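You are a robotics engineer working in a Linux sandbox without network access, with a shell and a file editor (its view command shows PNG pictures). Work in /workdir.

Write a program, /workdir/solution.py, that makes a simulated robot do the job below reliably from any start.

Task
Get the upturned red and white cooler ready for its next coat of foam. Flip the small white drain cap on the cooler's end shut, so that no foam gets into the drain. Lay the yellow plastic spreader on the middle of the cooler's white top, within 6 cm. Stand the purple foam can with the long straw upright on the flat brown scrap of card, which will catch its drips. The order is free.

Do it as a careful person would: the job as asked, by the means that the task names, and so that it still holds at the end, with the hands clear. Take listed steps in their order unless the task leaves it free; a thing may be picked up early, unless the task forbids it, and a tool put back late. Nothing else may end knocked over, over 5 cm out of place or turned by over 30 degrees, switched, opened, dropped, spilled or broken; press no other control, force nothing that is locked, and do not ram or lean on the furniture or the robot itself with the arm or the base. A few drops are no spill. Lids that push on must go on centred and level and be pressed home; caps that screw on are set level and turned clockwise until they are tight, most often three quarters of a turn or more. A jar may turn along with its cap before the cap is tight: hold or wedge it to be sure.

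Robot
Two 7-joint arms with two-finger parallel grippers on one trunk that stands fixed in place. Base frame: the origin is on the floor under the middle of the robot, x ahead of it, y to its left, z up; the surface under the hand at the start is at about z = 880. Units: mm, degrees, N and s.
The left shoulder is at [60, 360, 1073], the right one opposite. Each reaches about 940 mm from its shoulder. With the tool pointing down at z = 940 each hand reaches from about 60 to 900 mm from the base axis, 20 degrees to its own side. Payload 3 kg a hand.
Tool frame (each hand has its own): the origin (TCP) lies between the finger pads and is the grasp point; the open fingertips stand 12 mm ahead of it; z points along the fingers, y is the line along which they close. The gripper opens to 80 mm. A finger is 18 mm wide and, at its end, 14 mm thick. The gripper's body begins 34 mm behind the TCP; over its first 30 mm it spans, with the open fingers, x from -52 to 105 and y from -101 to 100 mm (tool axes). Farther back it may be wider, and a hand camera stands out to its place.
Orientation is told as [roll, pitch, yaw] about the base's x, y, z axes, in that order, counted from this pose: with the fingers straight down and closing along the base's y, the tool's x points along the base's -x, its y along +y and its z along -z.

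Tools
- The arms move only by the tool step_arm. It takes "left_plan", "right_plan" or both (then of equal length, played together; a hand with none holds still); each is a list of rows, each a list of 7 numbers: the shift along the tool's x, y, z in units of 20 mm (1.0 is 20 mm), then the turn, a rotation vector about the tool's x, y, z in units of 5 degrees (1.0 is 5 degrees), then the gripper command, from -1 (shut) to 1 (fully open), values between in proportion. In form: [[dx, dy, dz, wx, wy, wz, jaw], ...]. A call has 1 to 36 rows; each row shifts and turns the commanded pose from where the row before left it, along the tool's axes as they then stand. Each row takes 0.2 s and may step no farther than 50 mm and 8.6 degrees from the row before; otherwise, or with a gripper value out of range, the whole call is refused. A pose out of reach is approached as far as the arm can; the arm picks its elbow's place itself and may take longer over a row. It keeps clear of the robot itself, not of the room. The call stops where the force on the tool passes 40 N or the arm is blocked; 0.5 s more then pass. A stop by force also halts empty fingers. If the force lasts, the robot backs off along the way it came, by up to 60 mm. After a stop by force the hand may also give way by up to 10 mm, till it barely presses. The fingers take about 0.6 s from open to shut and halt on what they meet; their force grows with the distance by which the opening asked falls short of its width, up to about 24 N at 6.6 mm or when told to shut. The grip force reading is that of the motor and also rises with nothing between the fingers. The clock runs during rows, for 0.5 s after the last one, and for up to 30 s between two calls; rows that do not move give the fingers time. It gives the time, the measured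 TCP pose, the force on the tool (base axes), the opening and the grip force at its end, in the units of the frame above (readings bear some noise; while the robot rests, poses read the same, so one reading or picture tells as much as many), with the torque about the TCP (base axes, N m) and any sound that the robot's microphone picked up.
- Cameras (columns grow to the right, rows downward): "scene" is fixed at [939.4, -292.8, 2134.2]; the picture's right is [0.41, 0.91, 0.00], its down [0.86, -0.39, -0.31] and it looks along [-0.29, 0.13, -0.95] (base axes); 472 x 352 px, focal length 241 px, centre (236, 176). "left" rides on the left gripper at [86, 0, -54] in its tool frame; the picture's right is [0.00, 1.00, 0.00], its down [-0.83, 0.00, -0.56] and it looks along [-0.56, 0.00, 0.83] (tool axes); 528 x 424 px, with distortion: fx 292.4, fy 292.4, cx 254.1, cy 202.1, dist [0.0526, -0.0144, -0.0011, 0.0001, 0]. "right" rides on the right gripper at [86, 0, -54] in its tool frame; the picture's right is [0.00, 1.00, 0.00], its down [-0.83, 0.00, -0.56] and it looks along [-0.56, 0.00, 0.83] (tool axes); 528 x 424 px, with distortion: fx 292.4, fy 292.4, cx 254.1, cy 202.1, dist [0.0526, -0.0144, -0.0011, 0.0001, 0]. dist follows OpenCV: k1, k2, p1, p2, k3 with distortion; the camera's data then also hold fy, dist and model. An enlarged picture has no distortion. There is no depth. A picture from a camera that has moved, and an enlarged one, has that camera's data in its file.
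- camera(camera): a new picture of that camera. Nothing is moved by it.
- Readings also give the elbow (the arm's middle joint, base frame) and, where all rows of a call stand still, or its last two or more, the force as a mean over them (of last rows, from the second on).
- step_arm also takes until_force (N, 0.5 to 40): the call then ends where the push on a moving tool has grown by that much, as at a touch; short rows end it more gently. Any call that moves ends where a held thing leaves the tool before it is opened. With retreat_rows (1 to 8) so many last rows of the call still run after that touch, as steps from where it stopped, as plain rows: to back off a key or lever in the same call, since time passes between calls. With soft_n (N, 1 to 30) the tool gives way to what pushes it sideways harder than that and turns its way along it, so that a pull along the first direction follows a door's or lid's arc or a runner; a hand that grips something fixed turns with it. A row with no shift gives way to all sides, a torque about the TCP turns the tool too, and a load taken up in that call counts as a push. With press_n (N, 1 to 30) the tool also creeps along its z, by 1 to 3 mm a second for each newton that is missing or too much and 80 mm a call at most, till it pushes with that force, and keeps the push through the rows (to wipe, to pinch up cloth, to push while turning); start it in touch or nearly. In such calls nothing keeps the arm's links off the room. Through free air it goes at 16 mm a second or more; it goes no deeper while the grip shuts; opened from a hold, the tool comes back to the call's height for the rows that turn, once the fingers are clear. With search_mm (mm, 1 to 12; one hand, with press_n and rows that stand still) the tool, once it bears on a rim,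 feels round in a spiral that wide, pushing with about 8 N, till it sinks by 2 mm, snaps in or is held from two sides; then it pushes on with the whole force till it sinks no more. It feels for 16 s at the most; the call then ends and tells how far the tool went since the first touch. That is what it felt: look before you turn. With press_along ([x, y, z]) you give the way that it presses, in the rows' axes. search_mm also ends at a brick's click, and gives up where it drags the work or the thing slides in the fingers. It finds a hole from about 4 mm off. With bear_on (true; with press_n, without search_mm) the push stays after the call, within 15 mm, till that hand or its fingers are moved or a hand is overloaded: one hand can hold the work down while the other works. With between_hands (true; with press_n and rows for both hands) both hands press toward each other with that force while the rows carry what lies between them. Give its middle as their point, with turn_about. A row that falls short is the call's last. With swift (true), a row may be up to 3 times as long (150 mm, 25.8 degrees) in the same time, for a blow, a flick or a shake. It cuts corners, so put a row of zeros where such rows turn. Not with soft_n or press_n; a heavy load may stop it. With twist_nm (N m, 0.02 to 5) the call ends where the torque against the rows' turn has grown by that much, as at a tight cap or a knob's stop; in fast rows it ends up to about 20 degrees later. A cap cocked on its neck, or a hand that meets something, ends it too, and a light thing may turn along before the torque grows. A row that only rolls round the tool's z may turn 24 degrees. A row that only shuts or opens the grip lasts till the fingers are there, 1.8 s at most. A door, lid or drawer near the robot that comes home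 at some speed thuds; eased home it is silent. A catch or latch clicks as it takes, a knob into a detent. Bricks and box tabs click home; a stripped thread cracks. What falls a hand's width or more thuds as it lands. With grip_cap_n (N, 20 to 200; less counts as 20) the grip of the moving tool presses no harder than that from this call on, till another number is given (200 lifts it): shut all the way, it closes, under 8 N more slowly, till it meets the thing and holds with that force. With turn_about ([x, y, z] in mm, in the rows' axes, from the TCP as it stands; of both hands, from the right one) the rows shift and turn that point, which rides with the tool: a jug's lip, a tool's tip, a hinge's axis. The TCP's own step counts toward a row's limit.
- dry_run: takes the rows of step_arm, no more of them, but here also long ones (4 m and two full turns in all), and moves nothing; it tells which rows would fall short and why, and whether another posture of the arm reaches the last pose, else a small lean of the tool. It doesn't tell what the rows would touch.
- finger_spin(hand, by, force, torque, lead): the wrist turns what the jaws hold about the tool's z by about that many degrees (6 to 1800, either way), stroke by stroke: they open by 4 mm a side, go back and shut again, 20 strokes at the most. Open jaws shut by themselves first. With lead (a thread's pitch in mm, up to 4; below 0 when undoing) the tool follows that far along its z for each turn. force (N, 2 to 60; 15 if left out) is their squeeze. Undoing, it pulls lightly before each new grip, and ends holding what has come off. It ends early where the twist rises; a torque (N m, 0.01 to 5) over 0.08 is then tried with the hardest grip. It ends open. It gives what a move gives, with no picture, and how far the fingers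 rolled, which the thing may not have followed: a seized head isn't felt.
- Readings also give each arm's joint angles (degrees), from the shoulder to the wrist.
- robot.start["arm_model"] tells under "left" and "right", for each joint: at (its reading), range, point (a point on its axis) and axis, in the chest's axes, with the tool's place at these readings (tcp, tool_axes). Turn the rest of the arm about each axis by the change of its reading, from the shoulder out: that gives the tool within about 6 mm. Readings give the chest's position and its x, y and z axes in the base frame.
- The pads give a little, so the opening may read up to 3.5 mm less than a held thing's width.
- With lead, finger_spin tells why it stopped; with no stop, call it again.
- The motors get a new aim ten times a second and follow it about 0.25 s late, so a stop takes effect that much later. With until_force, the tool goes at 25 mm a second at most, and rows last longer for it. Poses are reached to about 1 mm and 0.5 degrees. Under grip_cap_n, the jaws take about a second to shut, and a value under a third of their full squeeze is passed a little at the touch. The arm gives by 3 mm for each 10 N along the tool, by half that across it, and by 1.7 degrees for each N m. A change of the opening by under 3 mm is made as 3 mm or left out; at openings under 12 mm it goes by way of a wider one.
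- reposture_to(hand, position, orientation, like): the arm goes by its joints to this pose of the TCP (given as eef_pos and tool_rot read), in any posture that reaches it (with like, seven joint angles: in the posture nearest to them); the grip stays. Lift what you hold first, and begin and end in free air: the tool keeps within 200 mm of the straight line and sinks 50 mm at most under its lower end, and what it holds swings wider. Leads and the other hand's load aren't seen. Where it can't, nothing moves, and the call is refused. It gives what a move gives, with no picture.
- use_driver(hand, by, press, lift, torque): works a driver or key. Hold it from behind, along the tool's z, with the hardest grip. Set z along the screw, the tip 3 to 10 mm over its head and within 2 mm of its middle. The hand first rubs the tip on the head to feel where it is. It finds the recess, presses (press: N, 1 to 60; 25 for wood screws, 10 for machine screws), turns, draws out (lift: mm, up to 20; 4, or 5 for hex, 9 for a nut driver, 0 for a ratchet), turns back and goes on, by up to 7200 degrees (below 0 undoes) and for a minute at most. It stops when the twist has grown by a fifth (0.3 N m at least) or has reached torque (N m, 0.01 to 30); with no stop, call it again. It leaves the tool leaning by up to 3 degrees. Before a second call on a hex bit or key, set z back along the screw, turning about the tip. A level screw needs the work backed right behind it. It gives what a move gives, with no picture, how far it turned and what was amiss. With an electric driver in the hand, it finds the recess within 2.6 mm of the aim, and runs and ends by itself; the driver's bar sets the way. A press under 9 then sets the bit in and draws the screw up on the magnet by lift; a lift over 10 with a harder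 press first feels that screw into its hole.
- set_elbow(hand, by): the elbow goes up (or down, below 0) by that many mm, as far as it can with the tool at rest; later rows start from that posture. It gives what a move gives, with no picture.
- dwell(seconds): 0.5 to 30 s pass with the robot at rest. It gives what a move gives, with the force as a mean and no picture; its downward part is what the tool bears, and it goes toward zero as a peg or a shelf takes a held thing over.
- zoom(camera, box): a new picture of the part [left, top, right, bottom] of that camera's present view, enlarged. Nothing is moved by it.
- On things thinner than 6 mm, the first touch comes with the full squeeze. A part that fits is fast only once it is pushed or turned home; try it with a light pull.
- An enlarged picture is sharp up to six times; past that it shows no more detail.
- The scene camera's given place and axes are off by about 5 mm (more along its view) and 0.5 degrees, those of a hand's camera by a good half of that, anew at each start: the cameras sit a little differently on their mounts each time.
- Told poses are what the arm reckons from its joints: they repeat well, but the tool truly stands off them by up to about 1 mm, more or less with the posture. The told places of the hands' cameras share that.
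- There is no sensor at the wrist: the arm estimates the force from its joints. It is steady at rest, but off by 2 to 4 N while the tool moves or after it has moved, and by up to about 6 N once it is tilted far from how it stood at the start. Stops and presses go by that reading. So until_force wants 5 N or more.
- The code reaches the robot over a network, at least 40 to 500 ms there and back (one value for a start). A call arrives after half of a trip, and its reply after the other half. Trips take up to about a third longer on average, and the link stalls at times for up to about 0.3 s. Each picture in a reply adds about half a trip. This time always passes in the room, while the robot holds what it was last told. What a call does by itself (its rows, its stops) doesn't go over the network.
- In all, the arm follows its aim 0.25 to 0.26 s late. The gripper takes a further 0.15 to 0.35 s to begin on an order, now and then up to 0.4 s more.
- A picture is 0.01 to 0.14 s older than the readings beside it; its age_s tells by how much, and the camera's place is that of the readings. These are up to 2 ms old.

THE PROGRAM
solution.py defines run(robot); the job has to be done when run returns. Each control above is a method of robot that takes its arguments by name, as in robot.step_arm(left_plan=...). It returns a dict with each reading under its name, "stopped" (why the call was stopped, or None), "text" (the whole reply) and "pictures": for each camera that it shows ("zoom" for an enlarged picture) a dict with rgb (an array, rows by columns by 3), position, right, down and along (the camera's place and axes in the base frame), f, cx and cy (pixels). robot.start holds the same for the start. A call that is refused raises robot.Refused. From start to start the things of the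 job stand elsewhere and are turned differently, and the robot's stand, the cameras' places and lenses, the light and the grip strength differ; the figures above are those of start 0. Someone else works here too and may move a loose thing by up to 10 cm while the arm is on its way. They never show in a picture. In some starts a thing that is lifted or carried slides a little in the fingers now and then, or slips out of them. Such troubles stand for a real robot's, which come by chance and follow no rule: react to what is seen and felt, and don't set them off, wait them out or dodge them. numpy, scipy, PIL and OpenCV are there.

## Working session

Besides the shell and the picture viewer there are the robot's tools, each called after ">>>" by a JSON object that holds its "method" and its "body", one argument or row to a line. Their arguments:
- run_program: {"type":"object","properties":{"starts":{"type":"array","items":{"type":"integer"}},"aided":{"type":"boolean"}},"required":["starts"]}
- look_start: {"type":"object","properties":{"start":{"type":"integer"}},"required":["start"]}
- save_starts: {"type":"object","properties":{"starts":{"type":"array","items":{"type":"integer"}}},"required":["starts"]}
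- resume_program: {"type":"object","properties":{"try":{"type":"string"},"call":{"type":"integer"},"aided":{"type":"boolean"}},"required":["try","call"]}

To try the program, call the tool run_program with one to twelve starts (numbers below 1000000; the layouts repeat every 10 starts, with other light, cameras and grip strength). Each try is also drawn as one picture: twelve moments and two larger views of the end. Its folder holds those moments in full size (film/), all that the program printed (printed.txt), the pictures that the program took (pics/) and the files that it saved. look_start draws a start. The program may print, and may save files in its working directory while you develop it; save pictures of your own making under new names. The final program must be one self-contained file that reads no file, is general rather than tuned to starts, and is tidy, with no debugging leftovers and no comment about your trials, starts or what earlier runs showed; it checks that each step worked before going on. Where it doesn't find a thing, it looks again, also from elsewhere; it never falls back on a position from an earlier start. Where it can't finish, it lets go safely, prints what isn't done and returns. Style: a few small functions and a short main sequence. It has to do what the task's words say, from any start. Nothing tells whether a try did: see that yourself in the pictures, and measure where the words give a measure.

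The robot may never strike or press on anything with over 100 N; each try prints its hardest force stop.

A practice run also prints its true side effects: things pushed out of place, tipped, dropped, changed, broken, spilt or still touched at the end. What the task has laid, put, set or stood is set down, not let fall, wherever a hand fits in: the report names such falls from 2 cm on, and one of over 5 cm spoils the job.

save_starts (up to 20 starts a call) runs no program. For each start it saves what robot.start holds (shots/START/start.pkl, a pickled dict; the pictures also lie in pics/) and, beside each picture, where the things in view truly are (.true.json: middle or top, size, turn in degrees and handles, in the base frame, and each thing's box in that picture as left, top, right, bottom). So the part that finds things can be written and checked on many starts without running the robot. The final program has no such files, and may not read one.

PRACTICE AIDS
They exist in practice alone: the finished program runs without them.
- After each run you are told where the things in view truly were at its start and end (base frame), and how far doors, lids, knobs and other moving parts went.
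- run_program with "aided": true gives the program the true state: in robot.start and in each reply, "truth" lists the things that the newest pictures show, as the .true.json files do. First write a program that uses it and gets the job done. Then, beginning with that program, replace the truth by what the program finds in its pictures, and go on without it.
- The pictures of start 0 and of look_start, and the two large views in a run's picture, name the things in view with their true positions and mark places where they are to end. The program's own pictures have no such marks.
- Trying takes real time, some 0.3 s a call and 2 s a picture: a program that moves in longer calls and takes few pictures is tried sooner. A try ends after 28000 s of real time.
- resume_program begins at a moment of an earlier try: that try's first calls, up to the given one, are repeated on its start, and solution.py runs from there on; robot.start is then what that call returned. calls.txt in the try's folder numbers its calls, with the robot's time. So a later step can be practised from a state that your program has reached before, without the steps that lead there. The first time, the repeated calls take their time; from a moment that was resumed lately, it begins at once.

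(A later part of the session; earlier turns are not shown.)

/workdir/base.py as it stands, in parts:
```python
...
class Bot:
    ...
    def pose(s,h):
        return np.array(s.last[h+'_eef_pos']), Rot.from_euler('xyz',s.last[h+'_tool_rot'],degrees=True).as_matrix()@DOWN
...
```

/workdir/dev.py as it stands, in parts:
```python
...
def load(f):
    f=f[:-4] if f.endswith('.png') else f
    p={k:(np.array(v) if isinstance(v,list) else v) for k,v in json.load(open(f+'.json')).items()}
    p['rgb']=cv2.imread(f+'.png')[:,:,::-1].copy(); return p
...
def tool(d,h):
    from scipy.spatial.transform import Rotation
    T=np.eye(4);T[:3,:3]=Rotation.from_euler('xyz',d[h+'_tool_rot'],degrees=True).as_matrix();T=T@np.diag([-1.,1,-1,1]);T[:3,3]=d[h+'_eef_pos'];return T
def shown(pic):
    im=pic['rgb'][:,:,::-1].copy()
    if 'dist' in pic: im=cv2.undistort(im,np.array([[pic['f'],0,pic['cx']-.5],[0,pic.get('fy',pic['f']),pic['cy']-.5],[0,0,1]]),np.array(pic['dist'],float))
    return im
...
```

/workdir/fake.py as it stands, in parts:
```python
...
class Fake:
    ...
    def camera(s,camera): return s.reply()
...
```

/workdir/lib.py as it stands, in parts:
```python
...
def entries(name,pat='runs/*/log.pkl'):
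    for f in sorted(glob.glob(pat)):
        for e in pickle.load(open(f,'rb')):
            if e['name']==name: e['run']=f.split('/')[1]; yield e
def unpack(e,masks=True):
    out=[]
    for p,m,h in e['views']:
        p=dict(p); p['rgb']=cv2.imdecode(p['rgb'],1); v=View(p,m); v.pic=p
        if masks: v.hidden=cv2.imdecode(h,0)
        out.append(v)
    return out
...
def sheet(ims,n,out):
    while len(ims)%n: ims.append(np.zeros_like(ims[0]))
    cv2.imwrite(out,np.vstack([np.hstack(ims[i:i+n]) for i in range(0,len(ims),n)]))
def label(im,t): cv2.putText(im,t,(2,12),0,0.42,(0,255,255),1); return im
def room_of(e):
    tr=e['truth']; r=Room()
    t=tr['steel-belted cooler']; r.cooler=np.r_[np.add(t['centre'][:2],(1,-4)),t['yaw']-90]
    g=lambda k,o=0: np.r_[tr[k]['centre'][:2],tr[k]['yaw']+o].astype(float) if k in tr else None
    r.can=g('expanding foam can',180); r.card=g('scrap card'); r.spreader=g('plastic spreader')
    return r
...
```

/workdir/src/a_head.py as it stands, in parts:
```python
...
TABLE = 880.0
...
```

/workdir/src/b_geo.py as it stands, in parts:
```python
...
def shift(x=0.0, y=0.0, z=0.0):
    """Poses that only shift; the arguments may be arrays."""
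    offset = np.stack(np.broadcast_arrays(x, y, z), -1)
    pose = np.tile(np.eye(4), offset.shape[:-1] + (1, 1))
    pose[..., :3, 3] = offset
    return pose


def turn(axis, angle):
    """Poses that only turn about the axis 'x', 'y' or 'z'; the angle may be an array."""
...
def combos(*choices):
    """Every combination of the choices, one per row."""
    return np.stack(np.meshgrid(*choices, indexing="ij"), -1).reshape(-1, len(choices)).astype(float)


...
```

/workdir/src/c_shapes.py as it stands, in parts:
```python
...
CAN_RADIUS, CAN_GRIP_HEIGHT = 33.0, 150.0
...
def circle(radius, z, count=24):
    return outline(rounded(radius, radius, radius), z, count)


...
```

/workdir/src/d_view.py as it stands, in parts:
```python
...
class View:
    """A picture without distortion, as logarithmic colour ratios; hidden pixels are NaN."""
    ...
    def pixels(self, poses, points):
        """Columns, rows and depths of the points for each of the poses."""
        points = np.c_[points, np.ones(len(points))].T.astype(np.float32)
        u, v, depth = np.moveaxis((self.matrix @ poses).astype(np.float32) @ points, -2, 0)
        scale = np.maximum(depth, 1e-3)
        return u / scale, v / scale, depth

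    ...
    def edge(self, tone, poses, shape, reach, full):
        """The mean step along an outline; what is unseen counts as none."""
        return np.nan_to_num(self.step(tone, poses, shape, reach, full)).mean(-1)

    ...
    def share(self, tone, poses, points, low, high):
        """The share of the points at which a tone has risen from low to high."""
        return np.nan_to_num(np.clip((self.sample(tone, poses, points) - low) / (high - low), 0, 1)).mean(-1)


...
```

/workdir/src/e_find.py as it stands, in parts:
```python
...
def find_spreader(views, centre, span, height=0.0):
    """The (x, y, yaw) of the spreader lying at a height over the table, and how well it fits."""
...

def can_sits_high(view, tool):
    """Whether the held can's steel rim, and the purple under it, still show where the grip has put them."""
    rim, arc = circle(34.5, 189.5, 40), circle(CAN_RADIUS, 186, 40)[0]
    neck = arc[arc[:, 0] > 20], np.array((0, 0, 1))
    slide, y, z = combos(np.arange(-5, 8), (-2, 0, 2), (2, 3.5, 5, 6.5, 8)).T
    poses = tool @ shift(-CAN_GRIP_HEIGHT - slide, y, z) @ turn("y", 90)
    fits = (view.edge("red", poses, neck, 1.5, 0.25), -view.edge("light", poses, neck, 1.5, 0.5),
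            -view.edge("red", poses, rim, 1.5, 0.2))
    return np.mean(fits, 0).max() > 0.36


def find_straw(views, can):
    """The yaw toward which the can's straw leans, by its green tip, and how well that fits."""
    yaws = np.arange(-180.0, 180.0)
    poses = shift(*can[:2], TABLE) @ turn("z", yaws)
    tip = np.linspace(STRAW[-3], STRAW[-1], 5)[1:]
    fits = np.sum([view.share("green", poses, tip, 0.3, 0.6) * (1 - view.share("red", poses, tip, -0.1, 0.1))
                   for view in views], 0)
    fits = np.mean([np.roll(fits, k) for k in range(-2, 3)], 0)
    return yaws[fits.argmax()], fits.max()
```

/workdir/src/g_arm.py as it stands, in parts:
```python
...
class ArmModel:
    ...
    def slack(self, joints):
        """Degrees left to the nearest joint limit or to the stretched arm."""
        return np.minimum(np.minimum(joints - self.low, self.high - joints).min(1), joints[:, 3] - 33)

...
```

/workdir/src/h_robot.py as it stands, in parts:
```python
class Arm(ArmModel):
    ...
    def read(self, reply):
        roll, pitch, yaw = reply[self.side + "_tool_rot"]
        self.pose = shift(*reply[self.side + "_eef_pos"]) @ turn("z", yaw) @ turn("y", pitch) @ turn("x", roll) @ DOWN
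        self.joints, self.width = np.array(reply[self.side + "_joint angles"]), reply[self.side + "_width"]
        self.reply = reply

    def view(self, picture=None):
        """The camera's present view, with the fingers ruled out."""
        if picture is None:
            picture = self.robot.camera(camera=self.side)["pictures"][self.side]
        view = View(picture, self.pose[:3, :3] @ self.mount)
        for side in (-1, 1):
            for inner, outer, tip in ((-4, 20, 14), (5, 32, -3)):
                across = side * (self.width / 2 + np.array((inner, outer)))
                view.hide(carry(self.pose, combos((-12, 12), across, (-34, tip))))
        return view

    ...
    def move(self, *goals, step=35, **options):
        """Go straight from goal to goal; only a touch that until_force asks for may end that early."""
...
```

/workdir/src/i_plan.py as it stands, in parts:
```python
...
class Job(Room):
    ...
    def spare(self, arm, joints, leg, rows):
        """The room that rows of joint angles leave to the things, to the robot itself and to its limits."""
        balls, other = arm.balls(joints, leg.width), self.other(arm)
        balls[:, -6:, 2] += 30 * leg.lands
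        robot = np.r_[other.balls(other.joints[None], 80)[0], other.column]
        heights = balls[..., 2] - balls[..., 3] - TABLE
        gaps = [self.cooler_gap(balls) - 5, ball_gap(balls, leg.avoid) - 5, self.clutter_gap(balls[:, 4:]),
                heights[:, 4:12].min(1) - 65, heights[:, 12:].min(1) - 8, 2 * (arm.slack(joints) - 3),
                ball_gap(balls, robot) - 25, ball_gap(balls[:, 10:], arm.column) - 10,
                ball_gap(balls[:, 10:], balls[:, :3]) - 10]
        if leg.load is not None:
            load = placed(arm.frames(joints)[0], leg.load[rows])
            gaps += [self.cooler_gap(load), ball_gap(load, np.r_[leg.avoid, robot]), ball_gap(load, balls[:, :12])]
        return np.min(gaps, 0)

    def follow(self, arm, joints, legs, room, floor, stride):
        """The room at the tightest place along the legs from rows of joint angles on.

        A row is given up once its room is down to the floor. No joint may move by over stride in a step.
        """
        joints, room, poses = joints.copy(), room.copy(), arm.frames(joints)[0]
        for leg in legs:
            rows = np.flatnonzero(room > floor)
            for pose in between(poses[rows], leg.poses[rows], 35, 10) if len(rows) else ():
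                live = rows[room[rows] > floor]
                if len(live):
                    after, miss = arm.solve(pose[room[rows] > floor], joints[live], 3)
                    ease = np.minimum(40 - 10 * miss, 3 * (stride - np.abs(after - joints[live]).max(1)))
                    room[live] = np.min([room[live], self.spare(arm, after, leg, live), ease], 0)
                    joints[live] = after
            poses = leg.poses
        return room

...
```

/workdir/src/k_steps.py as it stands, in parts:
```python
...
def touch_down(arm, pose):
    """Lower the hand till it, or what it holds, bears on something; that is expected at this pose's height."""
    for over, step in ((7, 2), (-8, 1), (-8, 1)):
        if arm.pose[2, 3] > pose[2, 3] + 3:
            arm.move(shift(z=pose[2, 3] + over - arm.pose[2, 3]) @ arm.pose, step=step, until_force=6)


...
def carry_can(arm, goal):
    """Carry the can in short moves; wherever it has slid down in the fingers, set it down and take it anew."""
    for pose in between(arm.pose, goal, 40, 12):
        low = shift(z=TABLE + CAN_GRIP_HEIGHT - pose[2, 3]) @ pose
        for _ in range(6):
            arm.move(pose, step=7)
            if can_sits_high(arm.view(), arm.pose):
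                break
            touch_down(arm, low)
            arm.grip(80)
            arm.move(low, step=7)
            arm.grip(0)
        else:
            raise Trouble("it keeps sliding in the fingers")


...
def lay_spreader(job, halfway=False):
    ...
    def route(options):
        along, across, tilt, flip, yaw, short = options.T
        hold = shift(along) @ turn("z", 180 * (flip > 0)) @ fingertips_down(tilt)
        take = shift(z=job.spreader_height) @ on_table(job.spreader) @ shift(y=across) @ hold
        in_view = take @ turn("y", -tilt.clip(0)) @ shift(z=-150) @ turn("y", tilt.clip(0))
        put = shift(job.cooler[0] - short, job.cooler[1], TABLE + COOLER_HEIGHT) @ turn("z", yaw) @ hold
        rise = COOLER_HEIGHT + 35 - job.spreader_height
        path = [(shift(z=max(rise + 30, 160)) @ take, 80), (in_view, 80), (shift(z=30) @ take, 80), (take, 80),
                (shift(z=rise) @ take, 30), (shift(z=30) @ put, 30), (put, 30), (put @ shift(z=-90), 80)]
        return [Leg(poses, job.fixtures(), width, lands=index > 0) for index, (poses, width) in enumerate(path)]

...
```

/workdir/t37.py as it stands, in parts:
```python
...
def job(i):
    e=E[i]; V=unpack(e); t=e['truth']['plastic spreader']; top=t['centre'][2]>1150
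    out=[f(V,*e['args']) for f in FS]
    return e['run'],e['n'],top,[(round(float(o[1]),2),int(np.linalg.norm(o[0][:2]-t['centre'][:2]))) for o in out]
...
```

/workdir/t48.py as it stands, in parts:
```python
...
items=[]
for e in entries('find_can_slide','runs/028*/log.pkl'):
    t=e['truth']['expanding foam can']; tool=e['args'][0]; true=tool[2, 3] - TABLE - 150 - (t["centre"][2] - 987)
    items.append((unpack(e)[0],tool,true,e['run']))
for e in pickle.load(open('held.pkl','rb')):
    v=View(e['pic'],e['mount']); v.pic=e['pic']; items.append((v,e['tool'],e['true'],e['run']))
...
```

View /workdir/view/a.png

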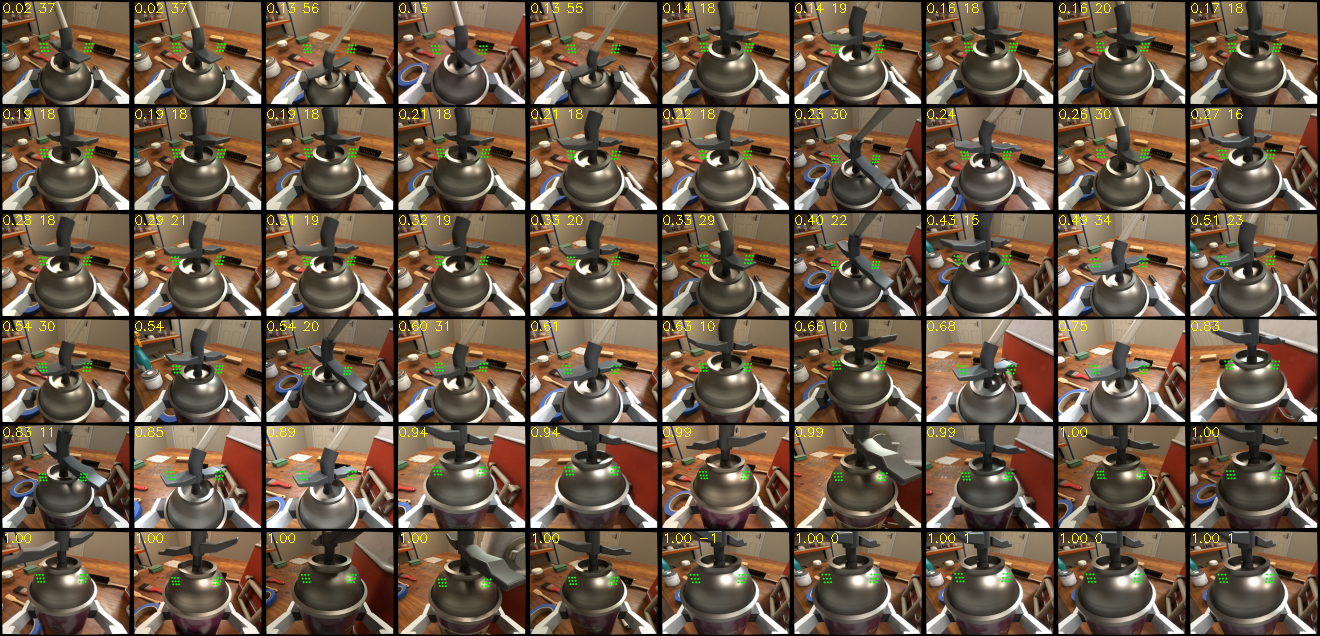

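```bash
cd /workdir && cat > t49.py <<'EOF'
exec(open('t48.py').read().split("def pts")[0])
def make(X,Y): 
    Y=np.r_[Y,np.negative(Y)]; P=combos(X,Y,(5,)); return P
for X,Y in (((32,35,38),(25,27,29)),((34,37,40),(24,26,28)),((30,33,36),(26,28,30)),((28,32,36),(27,29,31)),((33,36,39),(27,29,31)),((36,38,40),(22,25,28))):
    P=make(X,Y)
    r=sorted([(float(v.share("red",T[None],P,0.38,0.25)[0]),t,i) for i,(v,T,t,run) in enumerate(items)],key=lambda a:a[0])
    print(X,Y,' '.join(f"{b:.2f}:{'?' if t is None else round(t)}" for b,t,i in r[:52])); print()
    if X==(34,37,40): keep=r; PP=P
ims=[]
for b,t,i in keep[:60]:
    v,T=items[i][:2]; im=shown(v.pic).copy(); u,w,d=v.pixels(T,PP)
    for x,y in zip(u,w): cv2.circle(im,(int(x),int(y)),4,(0,255,0),-1)
    ims.append(label(cv2.resize(im,(132,106),interpolation=cv2.INTER_AREA),f"{b:.2f} {'' if t is None else round(t)}"))
sheet(ims,10,'view/a.png')
EOF
OMP_NUM_THREADS=1 python t49.py
```

```text
(32, 35, 38) (25, 27, 29) 0.01:56 0.01:55 0.06:21 0.07:? 0.09:30 0.10:30 0.12:29 0.13:? 0.15:20 0.17:37 0.17:37 0.23:19 0.23:20 0.26:19 0.26:19 0.26:18 0.35:18 0.35:18 0.37:18 0.39:18 0.39:18 0.39:18 0.41:18 0.41:18 0.42:16 0.43:18 0.47:34 0.48:? 0.48:31 0.58:? 0.59:30 0.62:? 0.68:? 0.69:23 0.73:? 0.77:? 0.79:? 0.80:? 0.80:? 0.80:? 0.82:? 0.83:15 0.85:? 0.85:? 0.86:? 0.87:? 0.87:? 0.88:? 0.89:? 0.89:? 0.89:? 0.89:?

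(34, 37, 40) (24, 26, 28) 0.00:? 0.04:56 0.06:55 0.08:21 0.08:20 0.10:20 0.11:37 0.12:37 0.13:30 0.15:18 0.16:19 0.17:19 0.17:? 0.19:18 0.19:18 0.21:19 0.23:30 0.24:29 0.26:18 0.27:18 0.28:18 0.28:18 0.29:16 0.29:18 0.31:? 0.31:18 0.33:18 0.50:30 0.50:31 0.51:34 0.61:? 0.65:23 0.66:15 0.68:? 0.69:? 0.75:22 0.81:? 0.84:? 0.84:10 0.85:20 0.85:? 0.89:10 0.89:? 0.90:? 0.90:? 0.90:? 0.90:? 0.91:? 0.92:? 0.92:? 0.93:? 0.94:?

(30, 33, 36) (26, 28, 30) 0.01:55 0.01:56 0.02:37 0.03:29 0.03:30 0.03:37 0.11:? 0.12:? 0.18:21 0.21:30 0.22:20 0.35:19 0.40:18 0.40:19 0.40:19 0.40:20 0.41:31 0.44:18 0.44:34 0.45:18 0.49:18 0.50:18 0.51:18 0.54:18 0.54:18 0.54:18 0.56:18 0.57:? 0.58:? 0.58:16 0.59:? 0.66:23 0.70:? 0.72:? 0.74:30 0.74:? 0.76:? 0.77:? 0.78:15 0.78:? 0.79:? 0.79:? 0.80:? 0.80:? 0.82:? 0.82:? 0.85:? 0.85:? 0.86:1 0.86:? 0.87:? 0.87:?

(28, 32, 36) (27, 29, 31) 0.01:37 0.01:37 0.01:30 0.02:29 0.09:? 0.10:55 0.11:56 0.20:? 0.20:21 0.21:30 0.26:20 0.35:31 0.36:19 0.38:20 0.42:18 0.42:19 0.43:19 0.46:18 0.50:18 0.50:18 0.50:18 0.50:18 0.51:34 0.52:18 0.52:18 0.53:? 0.53:18 0.54:18 0.55:? 0.57:23 0.58:16 0.61:? 0.64:? 0.73:? 0.75:? 0.76:? 0.76:? 0.77:? 0.77:30 0.78:? 0.79:? 0.80:? 0.80:15 0.81:? 0.81:? 0.83:? 0.83:? 0.83:? 0.83:? 0.84:? 0.86:0 0.87:0

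(33, 36, 39) (27, 29, 31) 0.02:20 0.02:? 0.06:? 0.06:21 0.06:55 0.06:56 0.06:30 0.07:29 0.07:30 0.11:18 0.11:19 0.11:37 0.11:37 0.12:19 0.13:18 0.13:18 0.13:20 0.13:18 0.14:19 0.15:18 0.16:18 0.21:18 0.22:18 0.22:18 0.22:18 0.22:16 0.31:34 0.36:31 0.38:? 0.47:15 0.51:? 0.52:? 0.54:? 0.55:23 0.59:30 0.63:? 0.72:? 0.72:10 0.74:10 0.75:? 0.77:? 0.77:? 0.77:? 0.78:? 0.79:? 0.79:? 0.80:? 0.80:? 0.81:? 0.81:? 0.83:? 0.83:?

(36, 38, 40) (22, 25, 28) 0.03:? 0.04:20 0.08:56 0.08:55 0.11:20 0.11:37 0.12:37 0.12:19 0.13:21 0.17:? 0.20:30 0.20:18 0.22:18 0.23:18 0.23:19 0.26:19 0.29:18 0.31:18 0.32:30 0.32:18 0.33:18 0.33:29 0.33:18 0.34:18 0.35:16 0.38:18 0.38:? 0.49:30 0.50:31 0.55:34 0.56:23 0.62:? 0.67:15 0.69:? 0.77:22 0.78:? 0.80:? 0.83:? 0.85:20 0.86:? 0.87:10 0.89:? 0.89:10 0.89:? 0.89:? 0.91:? 0.92:? 0.92:? 0.92:? 0.93:? 0.93:? 0.93:?
```

View /workdir/view/a.png

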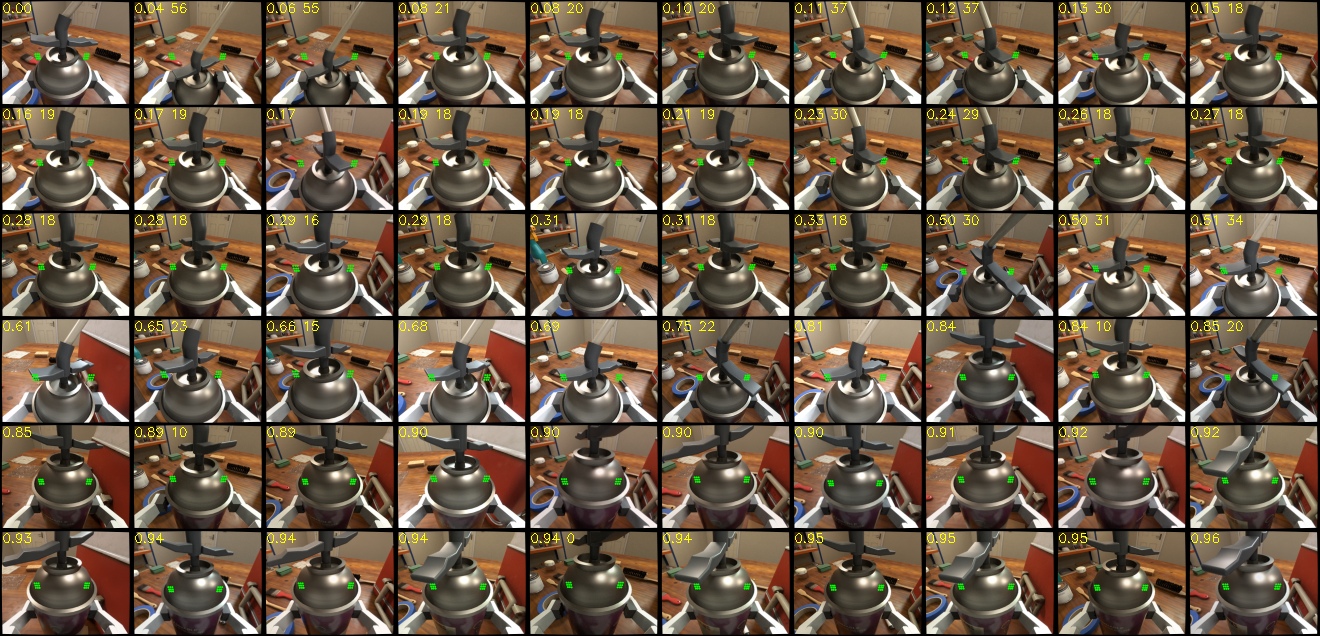

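```bash
cd /workdir && cat > t50.py <<'EOF'
from lib import *
rim, arc = circle(34.5, 189.5, 40), circle(CAN_RADIUS, 186, 40)[0]; arc = arc[arc[:, 0] > 20]
up=np.array((0,0,1))
items=[]
for e in entries('find_can_slide','runs/028*/log.pkl'):
    t=e['truth']['expanding foam can']; tool=e['args'][0]; true=tool[2, 3] - TABLE - 150 - (t["centre"][2] - 987)
    items.append((unpack(e,False)[0],tool,true,e['run']))
for e in pickle.load(open('held.pkl','rb')):
    v=View(e['pic'],e['mount']); v.pic=e['pic']; items.append((v,e['tool'],e['true'],e['run']))
slide, y, z = combos(np.arange(-6,40), (-2,0,2), np.arange(-1,9,1.5)).T
R=[]
for i,(v,T,t,run) in enumerate(items):
    poses=T@shift(-150-slide,y,z)@turn("y",90)
    a=v.edge("red",poses,(arc,up),1.5,0.25); b=-v.edge("red",poses,rim,1.5,0.2); c=-v.edge("light",poses,(arc,up),1.5,0.5)
    R.append((a,b,c))
pickle.dump((R,slide,[it[2:] for it in items]),open('t50.pkl','wb'))
for name,w in (('ab',(.5,.5,0)),('abc',(1/3,1/3,1/3)),('a2bc',(.25,.5,.25))):
    out=[]
    for (a,b,c),(v,T,t,run) in zip(R,items):
        f=w[0]*a+w[1]*b+w[2]*c; out.append((f[slide<10].max(),f[slide>=10].max(),slide[f.argmax()],t))
    print(name,'argmax<10:',' '.join(f"{lo:.2f}/{hi:.2f}:{'?' if t is None else round(t)}" for lo,hi,s,t in sorted([o for o in out if o[2]<10],key=lambda o:o[0])[:25]))
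    print(name,'argmax>=10:',' '.join(f"{lo:.2f}/{hi:.2f}@{s:.0f}:{'?' if t is None else round(t)}" for lo,hi,s,t in sorted([o for o in out if o[2]>=10],key=lambda o:-o[0]))); print()
EOF
OMP_NUM_THREADS=1 python t50.py
```

```text
ab argmax<10: 0.21/0.18:? 0.21/0.12:? 0.22/0.11:? 0.25/0.12:? 0.26/0.25:15 0.27/0.14:-2 0.32/0.31:19 0.33/0.19:-1 0.35/0.33:18 0.35/0.20:0 0.38/0.21:0 0.38/0.26:? 0.39/0.16:? 0.39/0.22:? 0.39/0.28:0 0.39/0.15:? 0.39/0.22:-2 0.40/0.23:0 0.40/0.30:? 0.40/0.20:-2 0.40/0.22:? 0.40/0.23:? 0.41/0.22:? 0.41/0.18:-3 0.41/0.31:?
ab argmax>=10: 0.42/0.45@16:18 0.38/0.43@17:18 0.37/0.41@19:20 0.37/0.46@14:18 0.37/0.48@15:18 0.36/0.47@14:18 0.35/0.40@32:30 0.35/0.48@19:? 0.33/0.37@18:21 0.33/0.36@13:19 0.33/0.43@17:18 0.32/0.36@13:16 0.31/0.48@17:18 0.31/0.36@18:20 0.29/0.36@13:18 0.28/0.35@17:19 0.27/0.40@19:? 0.26/0.39@15:18 0.24/0.34@24:30 0.21/0.26@17:? 0.20/0.22@18:23 0.18/0.31@37:37 0.16/0.25@26:29 0.16/0.33@29:37 0.15/0.17@31:31 0.14/0.28@29:30 0.13/0.13@20:? 0.13/0.14@21:34 0.13/0.15@16:56 0.12/0.14@13:55

abc argmax<10: 0.22/0.18:? 0.23/0.22:31 0.25/0.16:? 0.25/0.17:? 0.25/0.17:? 0.25/0.21:34 0.27/0.21:23 0.29/0.20:? 0.32/0.28:15 0.33/0.22:-2 0.40/0.30:0 0.42/0.27:-1 0.42/0.28:0 0.42/0.42:19 0.42/0.26:0 0.44/0.27:? 0.44/0.23:-3 0.45/0.43:18 0.45/0.26:0 0.46/0.30:1 0.46/0.30:0 0.47/0.28:0 0.47/0.25:? 0.47/0.28:-2 0.47/0.29:0
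abc argmax>=10: 0.52/0.55@12:18 0.50/0.52@18:18 0.50/0.50@19:20 0.48/0.53@22:18 0.48/0.52@17:18 0.48/0.51@14:18 0.47/0.49@13:11 0.46/0.50@17:18 0.44/0.46@14:19 0.44/0.55@17:18 0.43/0.47@17:19 0.43/0.47@17:20 0.40/0.50@15:18 0.40/0.45@18:21 0.40/0.47@13:18 0.40/0.53@19:? 0.39/0.50@29:30 0.38/0.46@16:? 0.34/0.53@24:30 0.23/0.48@30:37 0.22/0.24@17:? 0.22/0.33@24:30 0.21/0.33@26:29 0.20/0.51@29:37 0.17/0.17@11:55 0.16/0.16@10:56

a2bc argmax<10: 0.14/0.14:56 0.20/0.17:? 0.22/0.21:31 0.24/0.15:? 0.24/0.20:34 0.24/0.15:? 0.24/0.24:? 0.26/0.16:? 0.26/0.21:23 0.28/0.21:? 0.29/0.27:15 0.30/0.17:-2 0.38/0.25:0 0.38/0.23:-1 0.40/0.27:0 0.41/0.27:0 0.42/0.25:-2 0.42/0.23:0 0.42/0.20:-3 0.42/0.23:0 0.42/0.41:16 0.43/0.41:11 0.43/0.29:? 0.43/0.23:? 0.43/0.20:?
a2bc argmax>=10: 0.45/0.48@12:18 0.44/0.45@16:20 0.43/0.48@13:18 0.43/0.46@17:18 0.42/0.48@14:18 0.42/0.49@15:18 0.41/0.47@14:18 0.39/0.50@17:18 0.39/0.42@14:18 0.39/0.42@14:19 0.37/0.43@17:19 0.36/0.41@14:19 0.35/0.47@15:18 0.35/0.43@13:18 0.35/0.49@19:? 0.35/0.48@29:30 0.35/0.43@17:20 0.34/0.42@17:21 0.32/0.42@20:? 0.29/0.45@24:30 0.21/0.31@26:29 0.20/0.41@30:37 0.19/0.32@29:30 0.17/0.43@29:37 0.14/0.16@15:55
```

```bash
cd /workdir && grep -A22 "\[ 69" runs/028_start700452/log.txt | cut -c1-190; grep -A12 -E "^\[(109|124|256) .*SLIDE" runs/028_start41208/log.txt | cut -c1-190
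```

```text
[ 26   56.8] find_spreader 2 [ 698.2   20.8 -164.6] fit 0.08 err [ 88.2 282.8  37.4] 0.5s
[ 28   56.8] find_spreader 2 [ 613.7 -262.9  154.9] fit 0.26 err [ 3.7 -0.9 -3.1] 0.8s
[ 28   56.8] plan Job.look_at right [[ 27.6  44.8 488.4  67.7]] [  9.8 -46.4 -34.9 135.5  18.3  87.9  10.7] room [30.] 1.0s
[ 29   62.5] repo r [545.4, -297.0, 1294.9] F [-0.1, 0.3, 0.7] w 80.0 dq 0 
[ 30   65.0] repo r [373.5, -449.5, 1229.4] F [2.0, 1.2, 0.9] w 80.0 dq 1 
[ 32   65.0] find_spreader 2 [666.4 142.5  43.4] fit 0.02 err [  56.4  404.5 -114.6] 0.5s
[ 34   65.0] find_spreader 2 [ 606.2 -264.5  158. ] fit 0.74 err [-3.8 -2.5  0. ] 0.7s
[ 34   65.0] plan lay_spreader right [[  -6.5   -3.7   28.8   -0.1 -164.8   20.2]] [ -23.3  -16.5   32.7  112.4   -7.2   57.1 -145.2] room [-0.1] 3.4s
[ 35   72.0] repo r [428.2, -437.9, 1253.5] F [-0.1, -0.5, 0.5] w 80.0 dq 0 
[ 36   74.5] repo r [490.7, -403.7, 1271.7] F [0.3, 0.2, 1.4] w 80.0 dq 1 
[ 37   76.2] repo r [556.3, -344.3, 1276.9] F [-1.1, 0.7, -0.1] w 80.0 dq 2 
[ 38   77.9] repo r [613.4, -263.3, 1273.7] F [-2.4, -0.1, 0.5] w 80.0 dq 2 
[ 39   80.9] step r [613.7, -262.5, 1045.0] F [-1.8, 1.2, -0.4] w 80.0 rows 10 
[ 40   80.9] find_spreader 1 [ 610.5 -262.4  157.5] fit 0.98 err [ 0.5 -0.4 -0.5] 0.1s
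[ 41   82.9] step r [618.0, -260.7, 925.0] F [-1.3, 0.4, 1.0] w 80.0 rows 5 
[ 42   82.9] find_spreader 1 [ 610.8 -262.9  158.3] fit 0.71 err [ 0.8 -0.9  0.3] 0.1s
[ 43   86.2] step r [618.3, -261.4, 901.7] F [-0.3, 0.3, 1.3] w 80.0 rows 12 
[ 44   88.9] step r [618.2, -261.6, 895.0] F [-1.6, 0.4, 0.9] w 80.0 rows 15 stopped in row 11 (right hand): the force on the tool changed by as mu
[ 45   90.9]    TRUTH plastic spreader [610.0, -262.0, 884.0] -> [621.0, -263.0, 884.0] 158.0 1 None
[ 45   90.9] step r [618.3, -261.5, 896.1] F [-1.6, 0.8, 3.2] w 24.5 rows 4 
[ 46   94.7]    TRUTH plastic spreader [621.0, -263.0, 884.0] -> [620.0, -265.0, 1231.0] 158.0 1 None
[ 46   94.7] step r [617.4, -263.2, 1242.4] F [-1.0, 0.3, 1.2] w 24.5 rows 14 
[ 47   97.9]    TRUTH plastic spreader [620.0, -265.0, 1231.0] -> [859.0, -167.0, 1227.0] -165.0 1 None
--
[ 69  128.2] step r [571.2, 292.8, 1029.9] F [0.7, -0.9, 3.0] w 79.7 rows 5 
[ 70  130.0] step r [571.2, 292.5, 1030.1] F [1.2, -0.6, 3.0] w 65.7 rows 4 
[ 71  131.6]    TRUTH expanding foam can [576.0, 295.0, 987.0] -> [577.0, 296.0, 1019.0] 160.0 1 None
[ 71  131.6] step r [572.1, 293.1, 1062.4] F [1.2, 0.5, -2.7] w 65.7 rows 5 
[ 72  131.6] SLIDE False true 0.4
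[ 73  135.2]    TRUTH expanding foam can [577.0, 296.0, 1019.0] -> [577.0, 295.0, 992.0] 160.0 1 None
[ 73  135.2] step r [571.9, 293.0, 1035.7] F [1.2, 0.4, -1.0] w 65.7 rows 13 
[ 74  137.7]    TRUTH expanding foam can [577.0, 295.0, 992.0] -> [578.0, 296.0, 987.0] 160.0 0 None
[ 74  137.7] step r [572.5, 292.9, 1030.2] F [1.2, 0.8, 0.0] w 65.7 rows 14 stopped in row 10 (right hand): the force on the tool changed by as mu
[ 75  139.5] step r [572.4, 293.0, 1030.1] F [0.8, 0.1, 2.7] w 79.7 rows 4 
[ 76  140.3] step r [571.8, 292.5, 1030.6] F [1.2, 0.5, 2.7] w 79.7 rows 1 
[ 77  142.1] step r [571.5, 292.0, 1030.1] F [0.5, 0.0, 2.2] w 65.7 rows 4 
[ 78  144.7] step r [572.9, 292.9, 1063.9] F [1.6, -0.6, 4.2] w 65.7 rows 5 
[ 79  144.7] SLIDE False true 33.9
[ 80  146.2] step r [573.0, 292.6, 1063.8] F [1.7, -0.1, 2.0] w 65.7 rows 14 stopped in row 3 (right hand): the force on the tool changed by as muc
[ 81  148.0] step r [572.9, 292.8, 1063.9] F [1.8, -0.2, 0.2] w 65.7 rows 36 stopped in row 6 (right hand): the force on the tool changed by as muc
[ 82  149.5] step r [573.0, 292.8, 1063.9] F [1.6, 0.5, -0.4] w 65.7 rows 36 stopped in row 4 (right hand): the force on the tool changed by as muc
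[ 83  151.3] step r [572.9, 292.8, 1063.8] F [0.4, 1.1, 2.5] w 79.7 rows 4 
[ 84  152.9] step r [571.6, 293.3, 1030.1] F [0.7, 0.4, 3.8] w 79.7 rows 5 
[ 85  154.7]    TRUTH expanding foam can [580.0, 295.0, 987.0] -> [578.0, 296.0, 987.0] 159.0 1 None
[ 85  154.7] step r [571.3, 292.8, 1030.5] F [0.3, -0.1, 3.4] w 65.7 rows 4 
[ 86  156.3]    TRUTH expanding foam can [578.0, 296.0, 987.0] -> [579.0, 296.0, 1018.0] 159.0 1 None
[ 86  156.3] step r [572.2, 293.0, 1061.5] F [1.1, -0.2, -2.5] w 65.7 rows 5 
[109  240.5] SLIDE False true 22.9
[110  243.5]    TRUTH expanding foam can [454.0, 191.0, 996.0] -> [454.0, 191.0, 987.0] -177.0 0 None
[110  243.5] step r [452.8, 190.0, 1052.9] F [0.6, 1.5, -3.5] w 65.8 rows 13 stopped in row 7 (right hand): the force on the tool changed by as muc
[111  245.2] step r [452.7, 190.3, 1052.8] F [1.2, 1.2, -2.9] w 65.8 rows 31 stopped in row 4 (right hand): the force on the tool changed by as muc
[112  246.9] step r [452.7, 190.5, 1052.8] F [1.1, 1.1, -2.9] w 65.8 rows 31 stopped in row 4 (right hand): the force on the tool changed by as muc
[113  249.1] step r [452.6, 190.5, 1052.7] F [0.8, 1.3, 0.8] w 79.8 rows 4 
[114  250.8] step r [452.4, 189.9, 1030.0] F [-1.2, 1.9, 0.8] w 79.8 rows 4 
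[115  252.9] step r [452.0, 190.4, 1030.0] F [-2.0, 2.8, 1.3] w 65.8 rows 4 
[115  252.9] TROUBLE it keeps sliding in the fingers
[116  254.9]    TRUTH expanding foam can [454.0, 192.0, 987.0] -> [454.0, 192.0, 1019.0] -177.0 0 None
[116  254.9] step r [452.3, 190.1, 1061.9] F [-2.1, 1.2, -4.2] w 65.8 rows 5 
[117  254.9] SLIDE False true 0.9
[118  259.1]    TRUTH expanding foam can [454.0, 192.0, 1018.0] -> [455.0, 192.0, 994.0] -177.0 0 None
--
[124  269.6] SLIDE False true 14.7
[125  273.5]    TRUTH expanding foam can [454.0, 191.0, 1004.0] -> [454.0, 191.0, 987.0] -177.0 0 None
[125  273.5] step r [452.7, 189.9, 1043.9] F [-1.8, 0.9, -3.3] w 65.8 rows 13 stopped in row 11 (right hand): the force on the tool changed by as mu
[126  275.2] step r [452.5, 190.2, 1043.9] F [-2.1, 0.4, -3.0] w 65.8 rows 22 stopped in row 4 (right hand): the force on the tool changed by as muc
[127  276.9] step r [452.1, 190.2, 1044.0] F [-1.7, 0.7, -3.3] w 65.8 rows 22 stopped in row 4 (right hand): the force on the tool changed by as muc
[128  279.0] step r [452.1, 190.2, 1044.0] F [-1.8, 0.8, -0.1] w 79.8 rows 4 
[129  280.6] step r [452.8, 190.0, 1029.8] F [-1.9, 0.6, 1.1] w 79.8 rows 3 
[130  282.7] step r [452.3, 190.2, 1029.8] F [-1.2, 0.1, 1.4] w 65.8 rows 4 
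[131  284.7]    TRUTH expanding foam can [453.0, 191.0, 987.0] -> [454.0, 191.0, 1019.0] -177.0 0 None
[131  284.7] step r [452.8, 190.1, 1061.7] F [-0.6, 0.2, -3.8] w 65.8 rows 5 
[132  284.7] SLIDE False true -0.3
[133  288.9]    TRUTH expanding foam can [454.0, 191.0, 1019.0] -> [454.0, 191.0, 994.0] -177.0 0 None
[133  288.9] step r [453.1, 190.2, 1036.9] F [-1.7, 0.0, -2.1] w 65.8 rows 13 
--
[256  527.6] SLIDE False true 16.2
[257  529.9] step r [472.7, 215.2, 1046.2] F [-0.9, 0.6, -1.8] w 65.8 rows 5 stopped in row 3 (right hand): the force on the tool changed by as muc
[258  531.7] step r [472.7, 215.2, 1046.2] F [-0.4, 0.2, -1.6] w 65.8 rows 25 stopped in row 4 (right hand): the force on the tool changed by as muc
[259  533.5] step r [472.7, 215.2, 1046.2] F [-0.2, 0.1, -0.7] w 65.8 rows 25 stopped in row 4 (right hand): the force on the tool changed by as muc
[260  535.4] step r [473.6, 215.2, 1046.0] F [0.0, 0.3, -0.8] w 79.8 rows 4 
[261  537.0] step r [472.7, 215.5, 1030.3] F [-0.5, -0.5, -0.4] w 79.8 rows 3 
[262  539.1] step r [472.8, 215.4, 1030.6] F [-0.4, -0.4, -0.2] w 65.8 rows 4 
[263  540.6]    TRUTH expanding foam can [477.0, 218.0, 987.0] -> [477.0, 216.0, 1001.0] 174.0 0 None
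[263  540.6] step r [472.6, 214.2, 1045.1] F [-1.2, -0.4, -5.3] w 65.8 rows 3 
[264  540.6] SLIDE False true 1.1
[265  543.2]    TRUTH expanding foam can [477.0, 216.0, 1001.0] -> [477.0, 217.0, 994.0] 174.0 0 None
[265  543.2] step r [472.8, 214.6, 1037.4] F [-1.8, -1.0, -4.1] w 65.8 rows 5 
[266  546.4]    TRUTH expanding foam can [477.0, 217.0, 994.0] -> [477.0, 217.0, 987.0] 174.0 0 None
```

```bash
cd /workdir && ls runs/027_start41208/pics | tail -6; cat > t51.py <<'EOF'
from lib import *
import json
def loadpic(f):
    j=json.load(open(f[:-4]+'.json')); j=j.get('camera',j) if isinstance(j.get('camera'),dict) else j
    j=dict(j); j['rgb']=cv2.imread(f)[...,::-1].copy(); return j
fs=sorted(glob.glob('runs/027_start41208/pics/*.png'))[-2:]
V=[View(loadpic(f)) for f in fs]
print(fs,[v.eye for v in V]); print(find_spreader(V,(770,-169),(240,300),314))
EOF
OMP_NUM_THREADS=1 python t51.py; sed -n 44,60p runs/027_start41208/calls.txt
```

```text
199_left.json
199_left.png
200_right.json
200_right.png
201_left.json
201_left.png
['runs/027_start41208/pics/200_right.png', 'runs/027_start41208/pics/201_left.png'] [array([ 793.6, -185.6, 1398.6]), array([ 267.1,  706.9, 1405.5])]
(array([ 724.8, -155. ,  -16.8]), np.float32(0.94521666))
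44 106.4 s step_arm
45 110.9 s step_arm
46 118.7 s step_arm
47 121.2 s step_arm
48 123.4 s step_arm
49 123.8 s camera
50 124.5 s camera
51 137.1 s camera
52 137.8 s camera
53 152.5 s camera
54 153.2 s camera
55 169.0 s camera
56 169.7 s camera
57 183.3 s camera
58 184.0 s camera
59 198.8 s camera
60 199.4 s camera
```

```bash
cd /workdir && cat > solution.py <<'EOF'
import pickle
def run(robot):
    d={k:v for k,v in robot.start.items() if k not in ("pictures","text")}
    pickle.dump(d,open("state.pkl","wb")); print({k:v for k,v in d.items() if k.startswith(("right","left"))})
EOF
```

```text
(no output)
```

>>> {"method": "resume_program", "body": {
  "try": "027_start41208",
  "call": 48
}}

```text
start 41208: the program ran to its end; ended at 124 s after 0 calls; force stops 0; side effects: plastic spreader was let fall 3 cm into its place; picture: runs/029_start41208/film.png
truly, at the start (base frame, mm): drain cap middle [512.0, 34.0, 1132.0], turned to 132.0 degrees (shut 0.0, open 140.0); plastic spreader middle [483.0, -311.0, 884.0], turned 173.0 degrees; steel-belted cooler middle [769.0, -165.0, 1052.0], turned 106.0 degrees; expanding foam can middle [456.0, 194.0, 987.0], turned -174.0 degrees; scrap card middle [538.0, 295.0, 881.0], turned -175.0 degrees; straw tip middle [546.0, 203.0, 1218.0], slid to 0.0 (shut 0.0, open 8.0); foam trigger middle [474.0, 196.0, 1133.0], slid to -0.0 (shut 0.0, open 4.0)
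truly, at the end (base frame, mm): drain cap middle [526.0, 14.0, 1130.0], turned to -0.0 degrees (shut 0.0, open 140.0); plastic spreader middle [722.0, -158.0, 1198.0], turned -16.0 degrees; steel-belted cooler middle [769.0, -164.0, 1052.0], turned 106.0 degrees; expanding foam can middle [456.0, 194.0, 987.0], turned -174.0 degrees; scrap card middle [538.0, 295.0, 881.0], turned -175.0 degrees; straw tip middle [546.0, 203.0, 1218.0], slid to 0.0 (shut 0.0, open 8.0); cooler lid middle [767.0, -165.0, 895.0], turned to -0.0 degrees (shut 0.0, open 100.0); lid middle [490.0, 620.0, 953.0], turned 90.0 degrees
truly, parts that move: drain cap turns from 0 (shut) to 140 (open) degrees: 132 at the start, -0 to 132 on the way, -0 at the end; straw tip slides from 0 (shut) to 8 (open) mm: 0 at the start, 0 to 0 on the way, 0 at the end; foam trigger slides from 0 (shut) to 4 (open) mm: -0 at the start, -0 to -0 on the way, -0 at the end; drain end carrying handle turns from 0 (shut) to 168 (open) degrees: -0 at the start, -0 to -0 on the way, -0 at the end; cooler lid turns from 0 (shut) to 100 (open) degrees: -0 at the start, -0 to -0 on the way, -0 at the end
{'left_eef_pos': [322.3, 630.8, 1366.6], 'left_tool_rot': [-16.8, -10.5, -43.0], 'left_ft_force': [0.1, -0.2, 0.0], 'left_moment': [0.04, -0.14, 0.0], 'left_width': 80.0, 'left_finger_force': 0.1, 'left_joint angles': [36.5, -37.0, -53.4, 86.5, -12.8, 124.6, -60.0], 'left_elbow': [-22.0, 502.9, 1354.9], 'right_eef_pos': [726.8, -161.6, 1326.7], 'right_tool_rot': [-0.1, 13.8, 159.9], 'right_ft_force': [-0.7, 0.5, -2.3], 'right_moment': [0.06, -0.09, -0.06], 'right_width': 80.0, 'right_finger_force': 0.1, 'right_joint angles': [8.1, 40.4, 36.3, 26.1, -35.6, 106.9, -138.6], 'right_elbow': [306.0, -276.1, 1270.9], "right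 joints allow a turn about the tool's z of": [0.0, -10.0]}
```

>>> {"method": "save_starts", "body": {
  "starts": [41208]
}}

```text
shots/41208: start.pkl, pics/000_scene.true.json, pics/000_right.true.json, pics/000_left.true.json
```

```bash
cd /workdir && cp final_v2.py solution.py; ls runs | tail -3
```

```text
028_start41208
028_start700452
029_start41208
```

```bash
cd /workdir && python - <<'EOF'
def sub(p,a,b):
    s=open(p).read(); assert s.count(a)==1,(p,a,s.count(a)); open(p,'w').write(s.replace(a,b))
p='src/e_find.py'; s=open(p).read()
a=s.index('def can_sits_high'); b=s.index('def find_straw')
s=s[:a]+'''def can_sits_high(view, tool):
    """Whether the held can's steel rim, and the purple under it, clearly show where the grip has put them."""
    rim, arc = circle(34.5, 189.5, 40), circle(CAN_RADIUS, 186, 40)[0]
    neck = arc[arc[:, 0] > 20], np.array((0, 0, 1))
    slide, y, z = combos(np.arange(-6, 40), (-2, 0, 2), np.arange(-1, 9, 1.5)).T
    poses = tool @ shift(-CAN_GRIP_HEIGHT - slide, y, z) @ turn("y", 90)
    fits = np.mean([view.edge("red", poses, neck, 1.5, 0.25), -view.edge("light", poses, neck, 1.5, 0.5),
                    -view.edge("red", poses, rim, 1.5, 0.2)], 0)
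    return fits.max() > 0.34 and slide[fits.argmax()] < 10


'''+s[b:]
open(p,'w').write(s)
sub('src/h_robot.py','''    def view(self, picture=None):
        """The camera's present view, with the fingers ruled out."""
        if picture is None:
            picture = self.robot.camera(camera=self.side)["pictures"][self.side]
        view = View(picture, self.pose[:3, :3] @ self.mount)
''','''    def whole_view(self, picture=None):
        if picture is None:
            picture = self.robot.camera(camera=self.side)["pictures"][self.side]
        return View(picture, self.pose[:3, :3] @ self.mount)

    def view(self, picture=None):
        """The camera's present view, with the fingers ruled out."""
        view = self.whole_view(picture)
''')
sub('src/k_steps.py','''            if can_sits_high(arm.view(), arm.pose):
                break
            touch_down(arm, low)
''','''            if can_sits_high(arm.whole_view(), arm.pose):
                break
            touch_down(arm, low)
            if arm.pose[2, 3] < low[2, 3] + 8:
                arm.move(pose, step=7)
                break
''')
sub('src/k_steps.py','''    """Carry the can in short moves; wherever it has slid down in the fingers, set it down and take it anew."""
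''','''    """Carry the can in short moves; where it looks and feels to have slid down in the fingers, take it anew."""
''')
sub('src/i_plan.py','''"""The room that rows of joint angles leave to the things, to the robot itself and to its limits."""''','''"""The room that rows of joint angles leave to the things and to the robot itself."""''')
sub('src/i_plan.py','''heights[:, 12:].min(1) - 8, 2 * (arm.slack(joints) - 3),
''','''heights[:, 12:].min(1) - 8,
''')
sub('src/i_plan.py','''                    ease = np.minimum(40 - 10 * miss, 3 * (stride - np.abs(after - joints[live]).max(1)))
                    room[live] = np.min([room[live], self.spare(arm, after, leg, live), ease], 0)
''','''                    ease = 40 - 10 * miss, 2 * arm.slack(after) - 6, 3 * (stride - np.abs(after - joints[live]).max(1))
                    room[live] = np.min([room[live], self.spare(arm, after, leg, live), *ease], 0)
''')
sub('src/k_steps.py','''        in_view = take @ turn("y", -tilt.clip(0)) @ shift(z=-150) @ turn("y", tilt.clip(0))
''','''        in_view = take @ turn("y", -tilt.clip(0)) @ shift(z=-70 if job.spreader_height else -150) @ turn("y", tilt.clip(0))
''')
EOF
grep -n "in_view" src/k_steps.py
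```

```text
157:        in_view = take @ turn("y", -tilt.clip(0)) @ shift(z=-70 if job.spreader_height else -150) @ turn("y", tilt.clip(0))
160:        path = [(shift(z=max(rise + 30, 160)) @ take, 80), (in_view, 80), (shift(z=30) @ take, 80), (take, 80),
```

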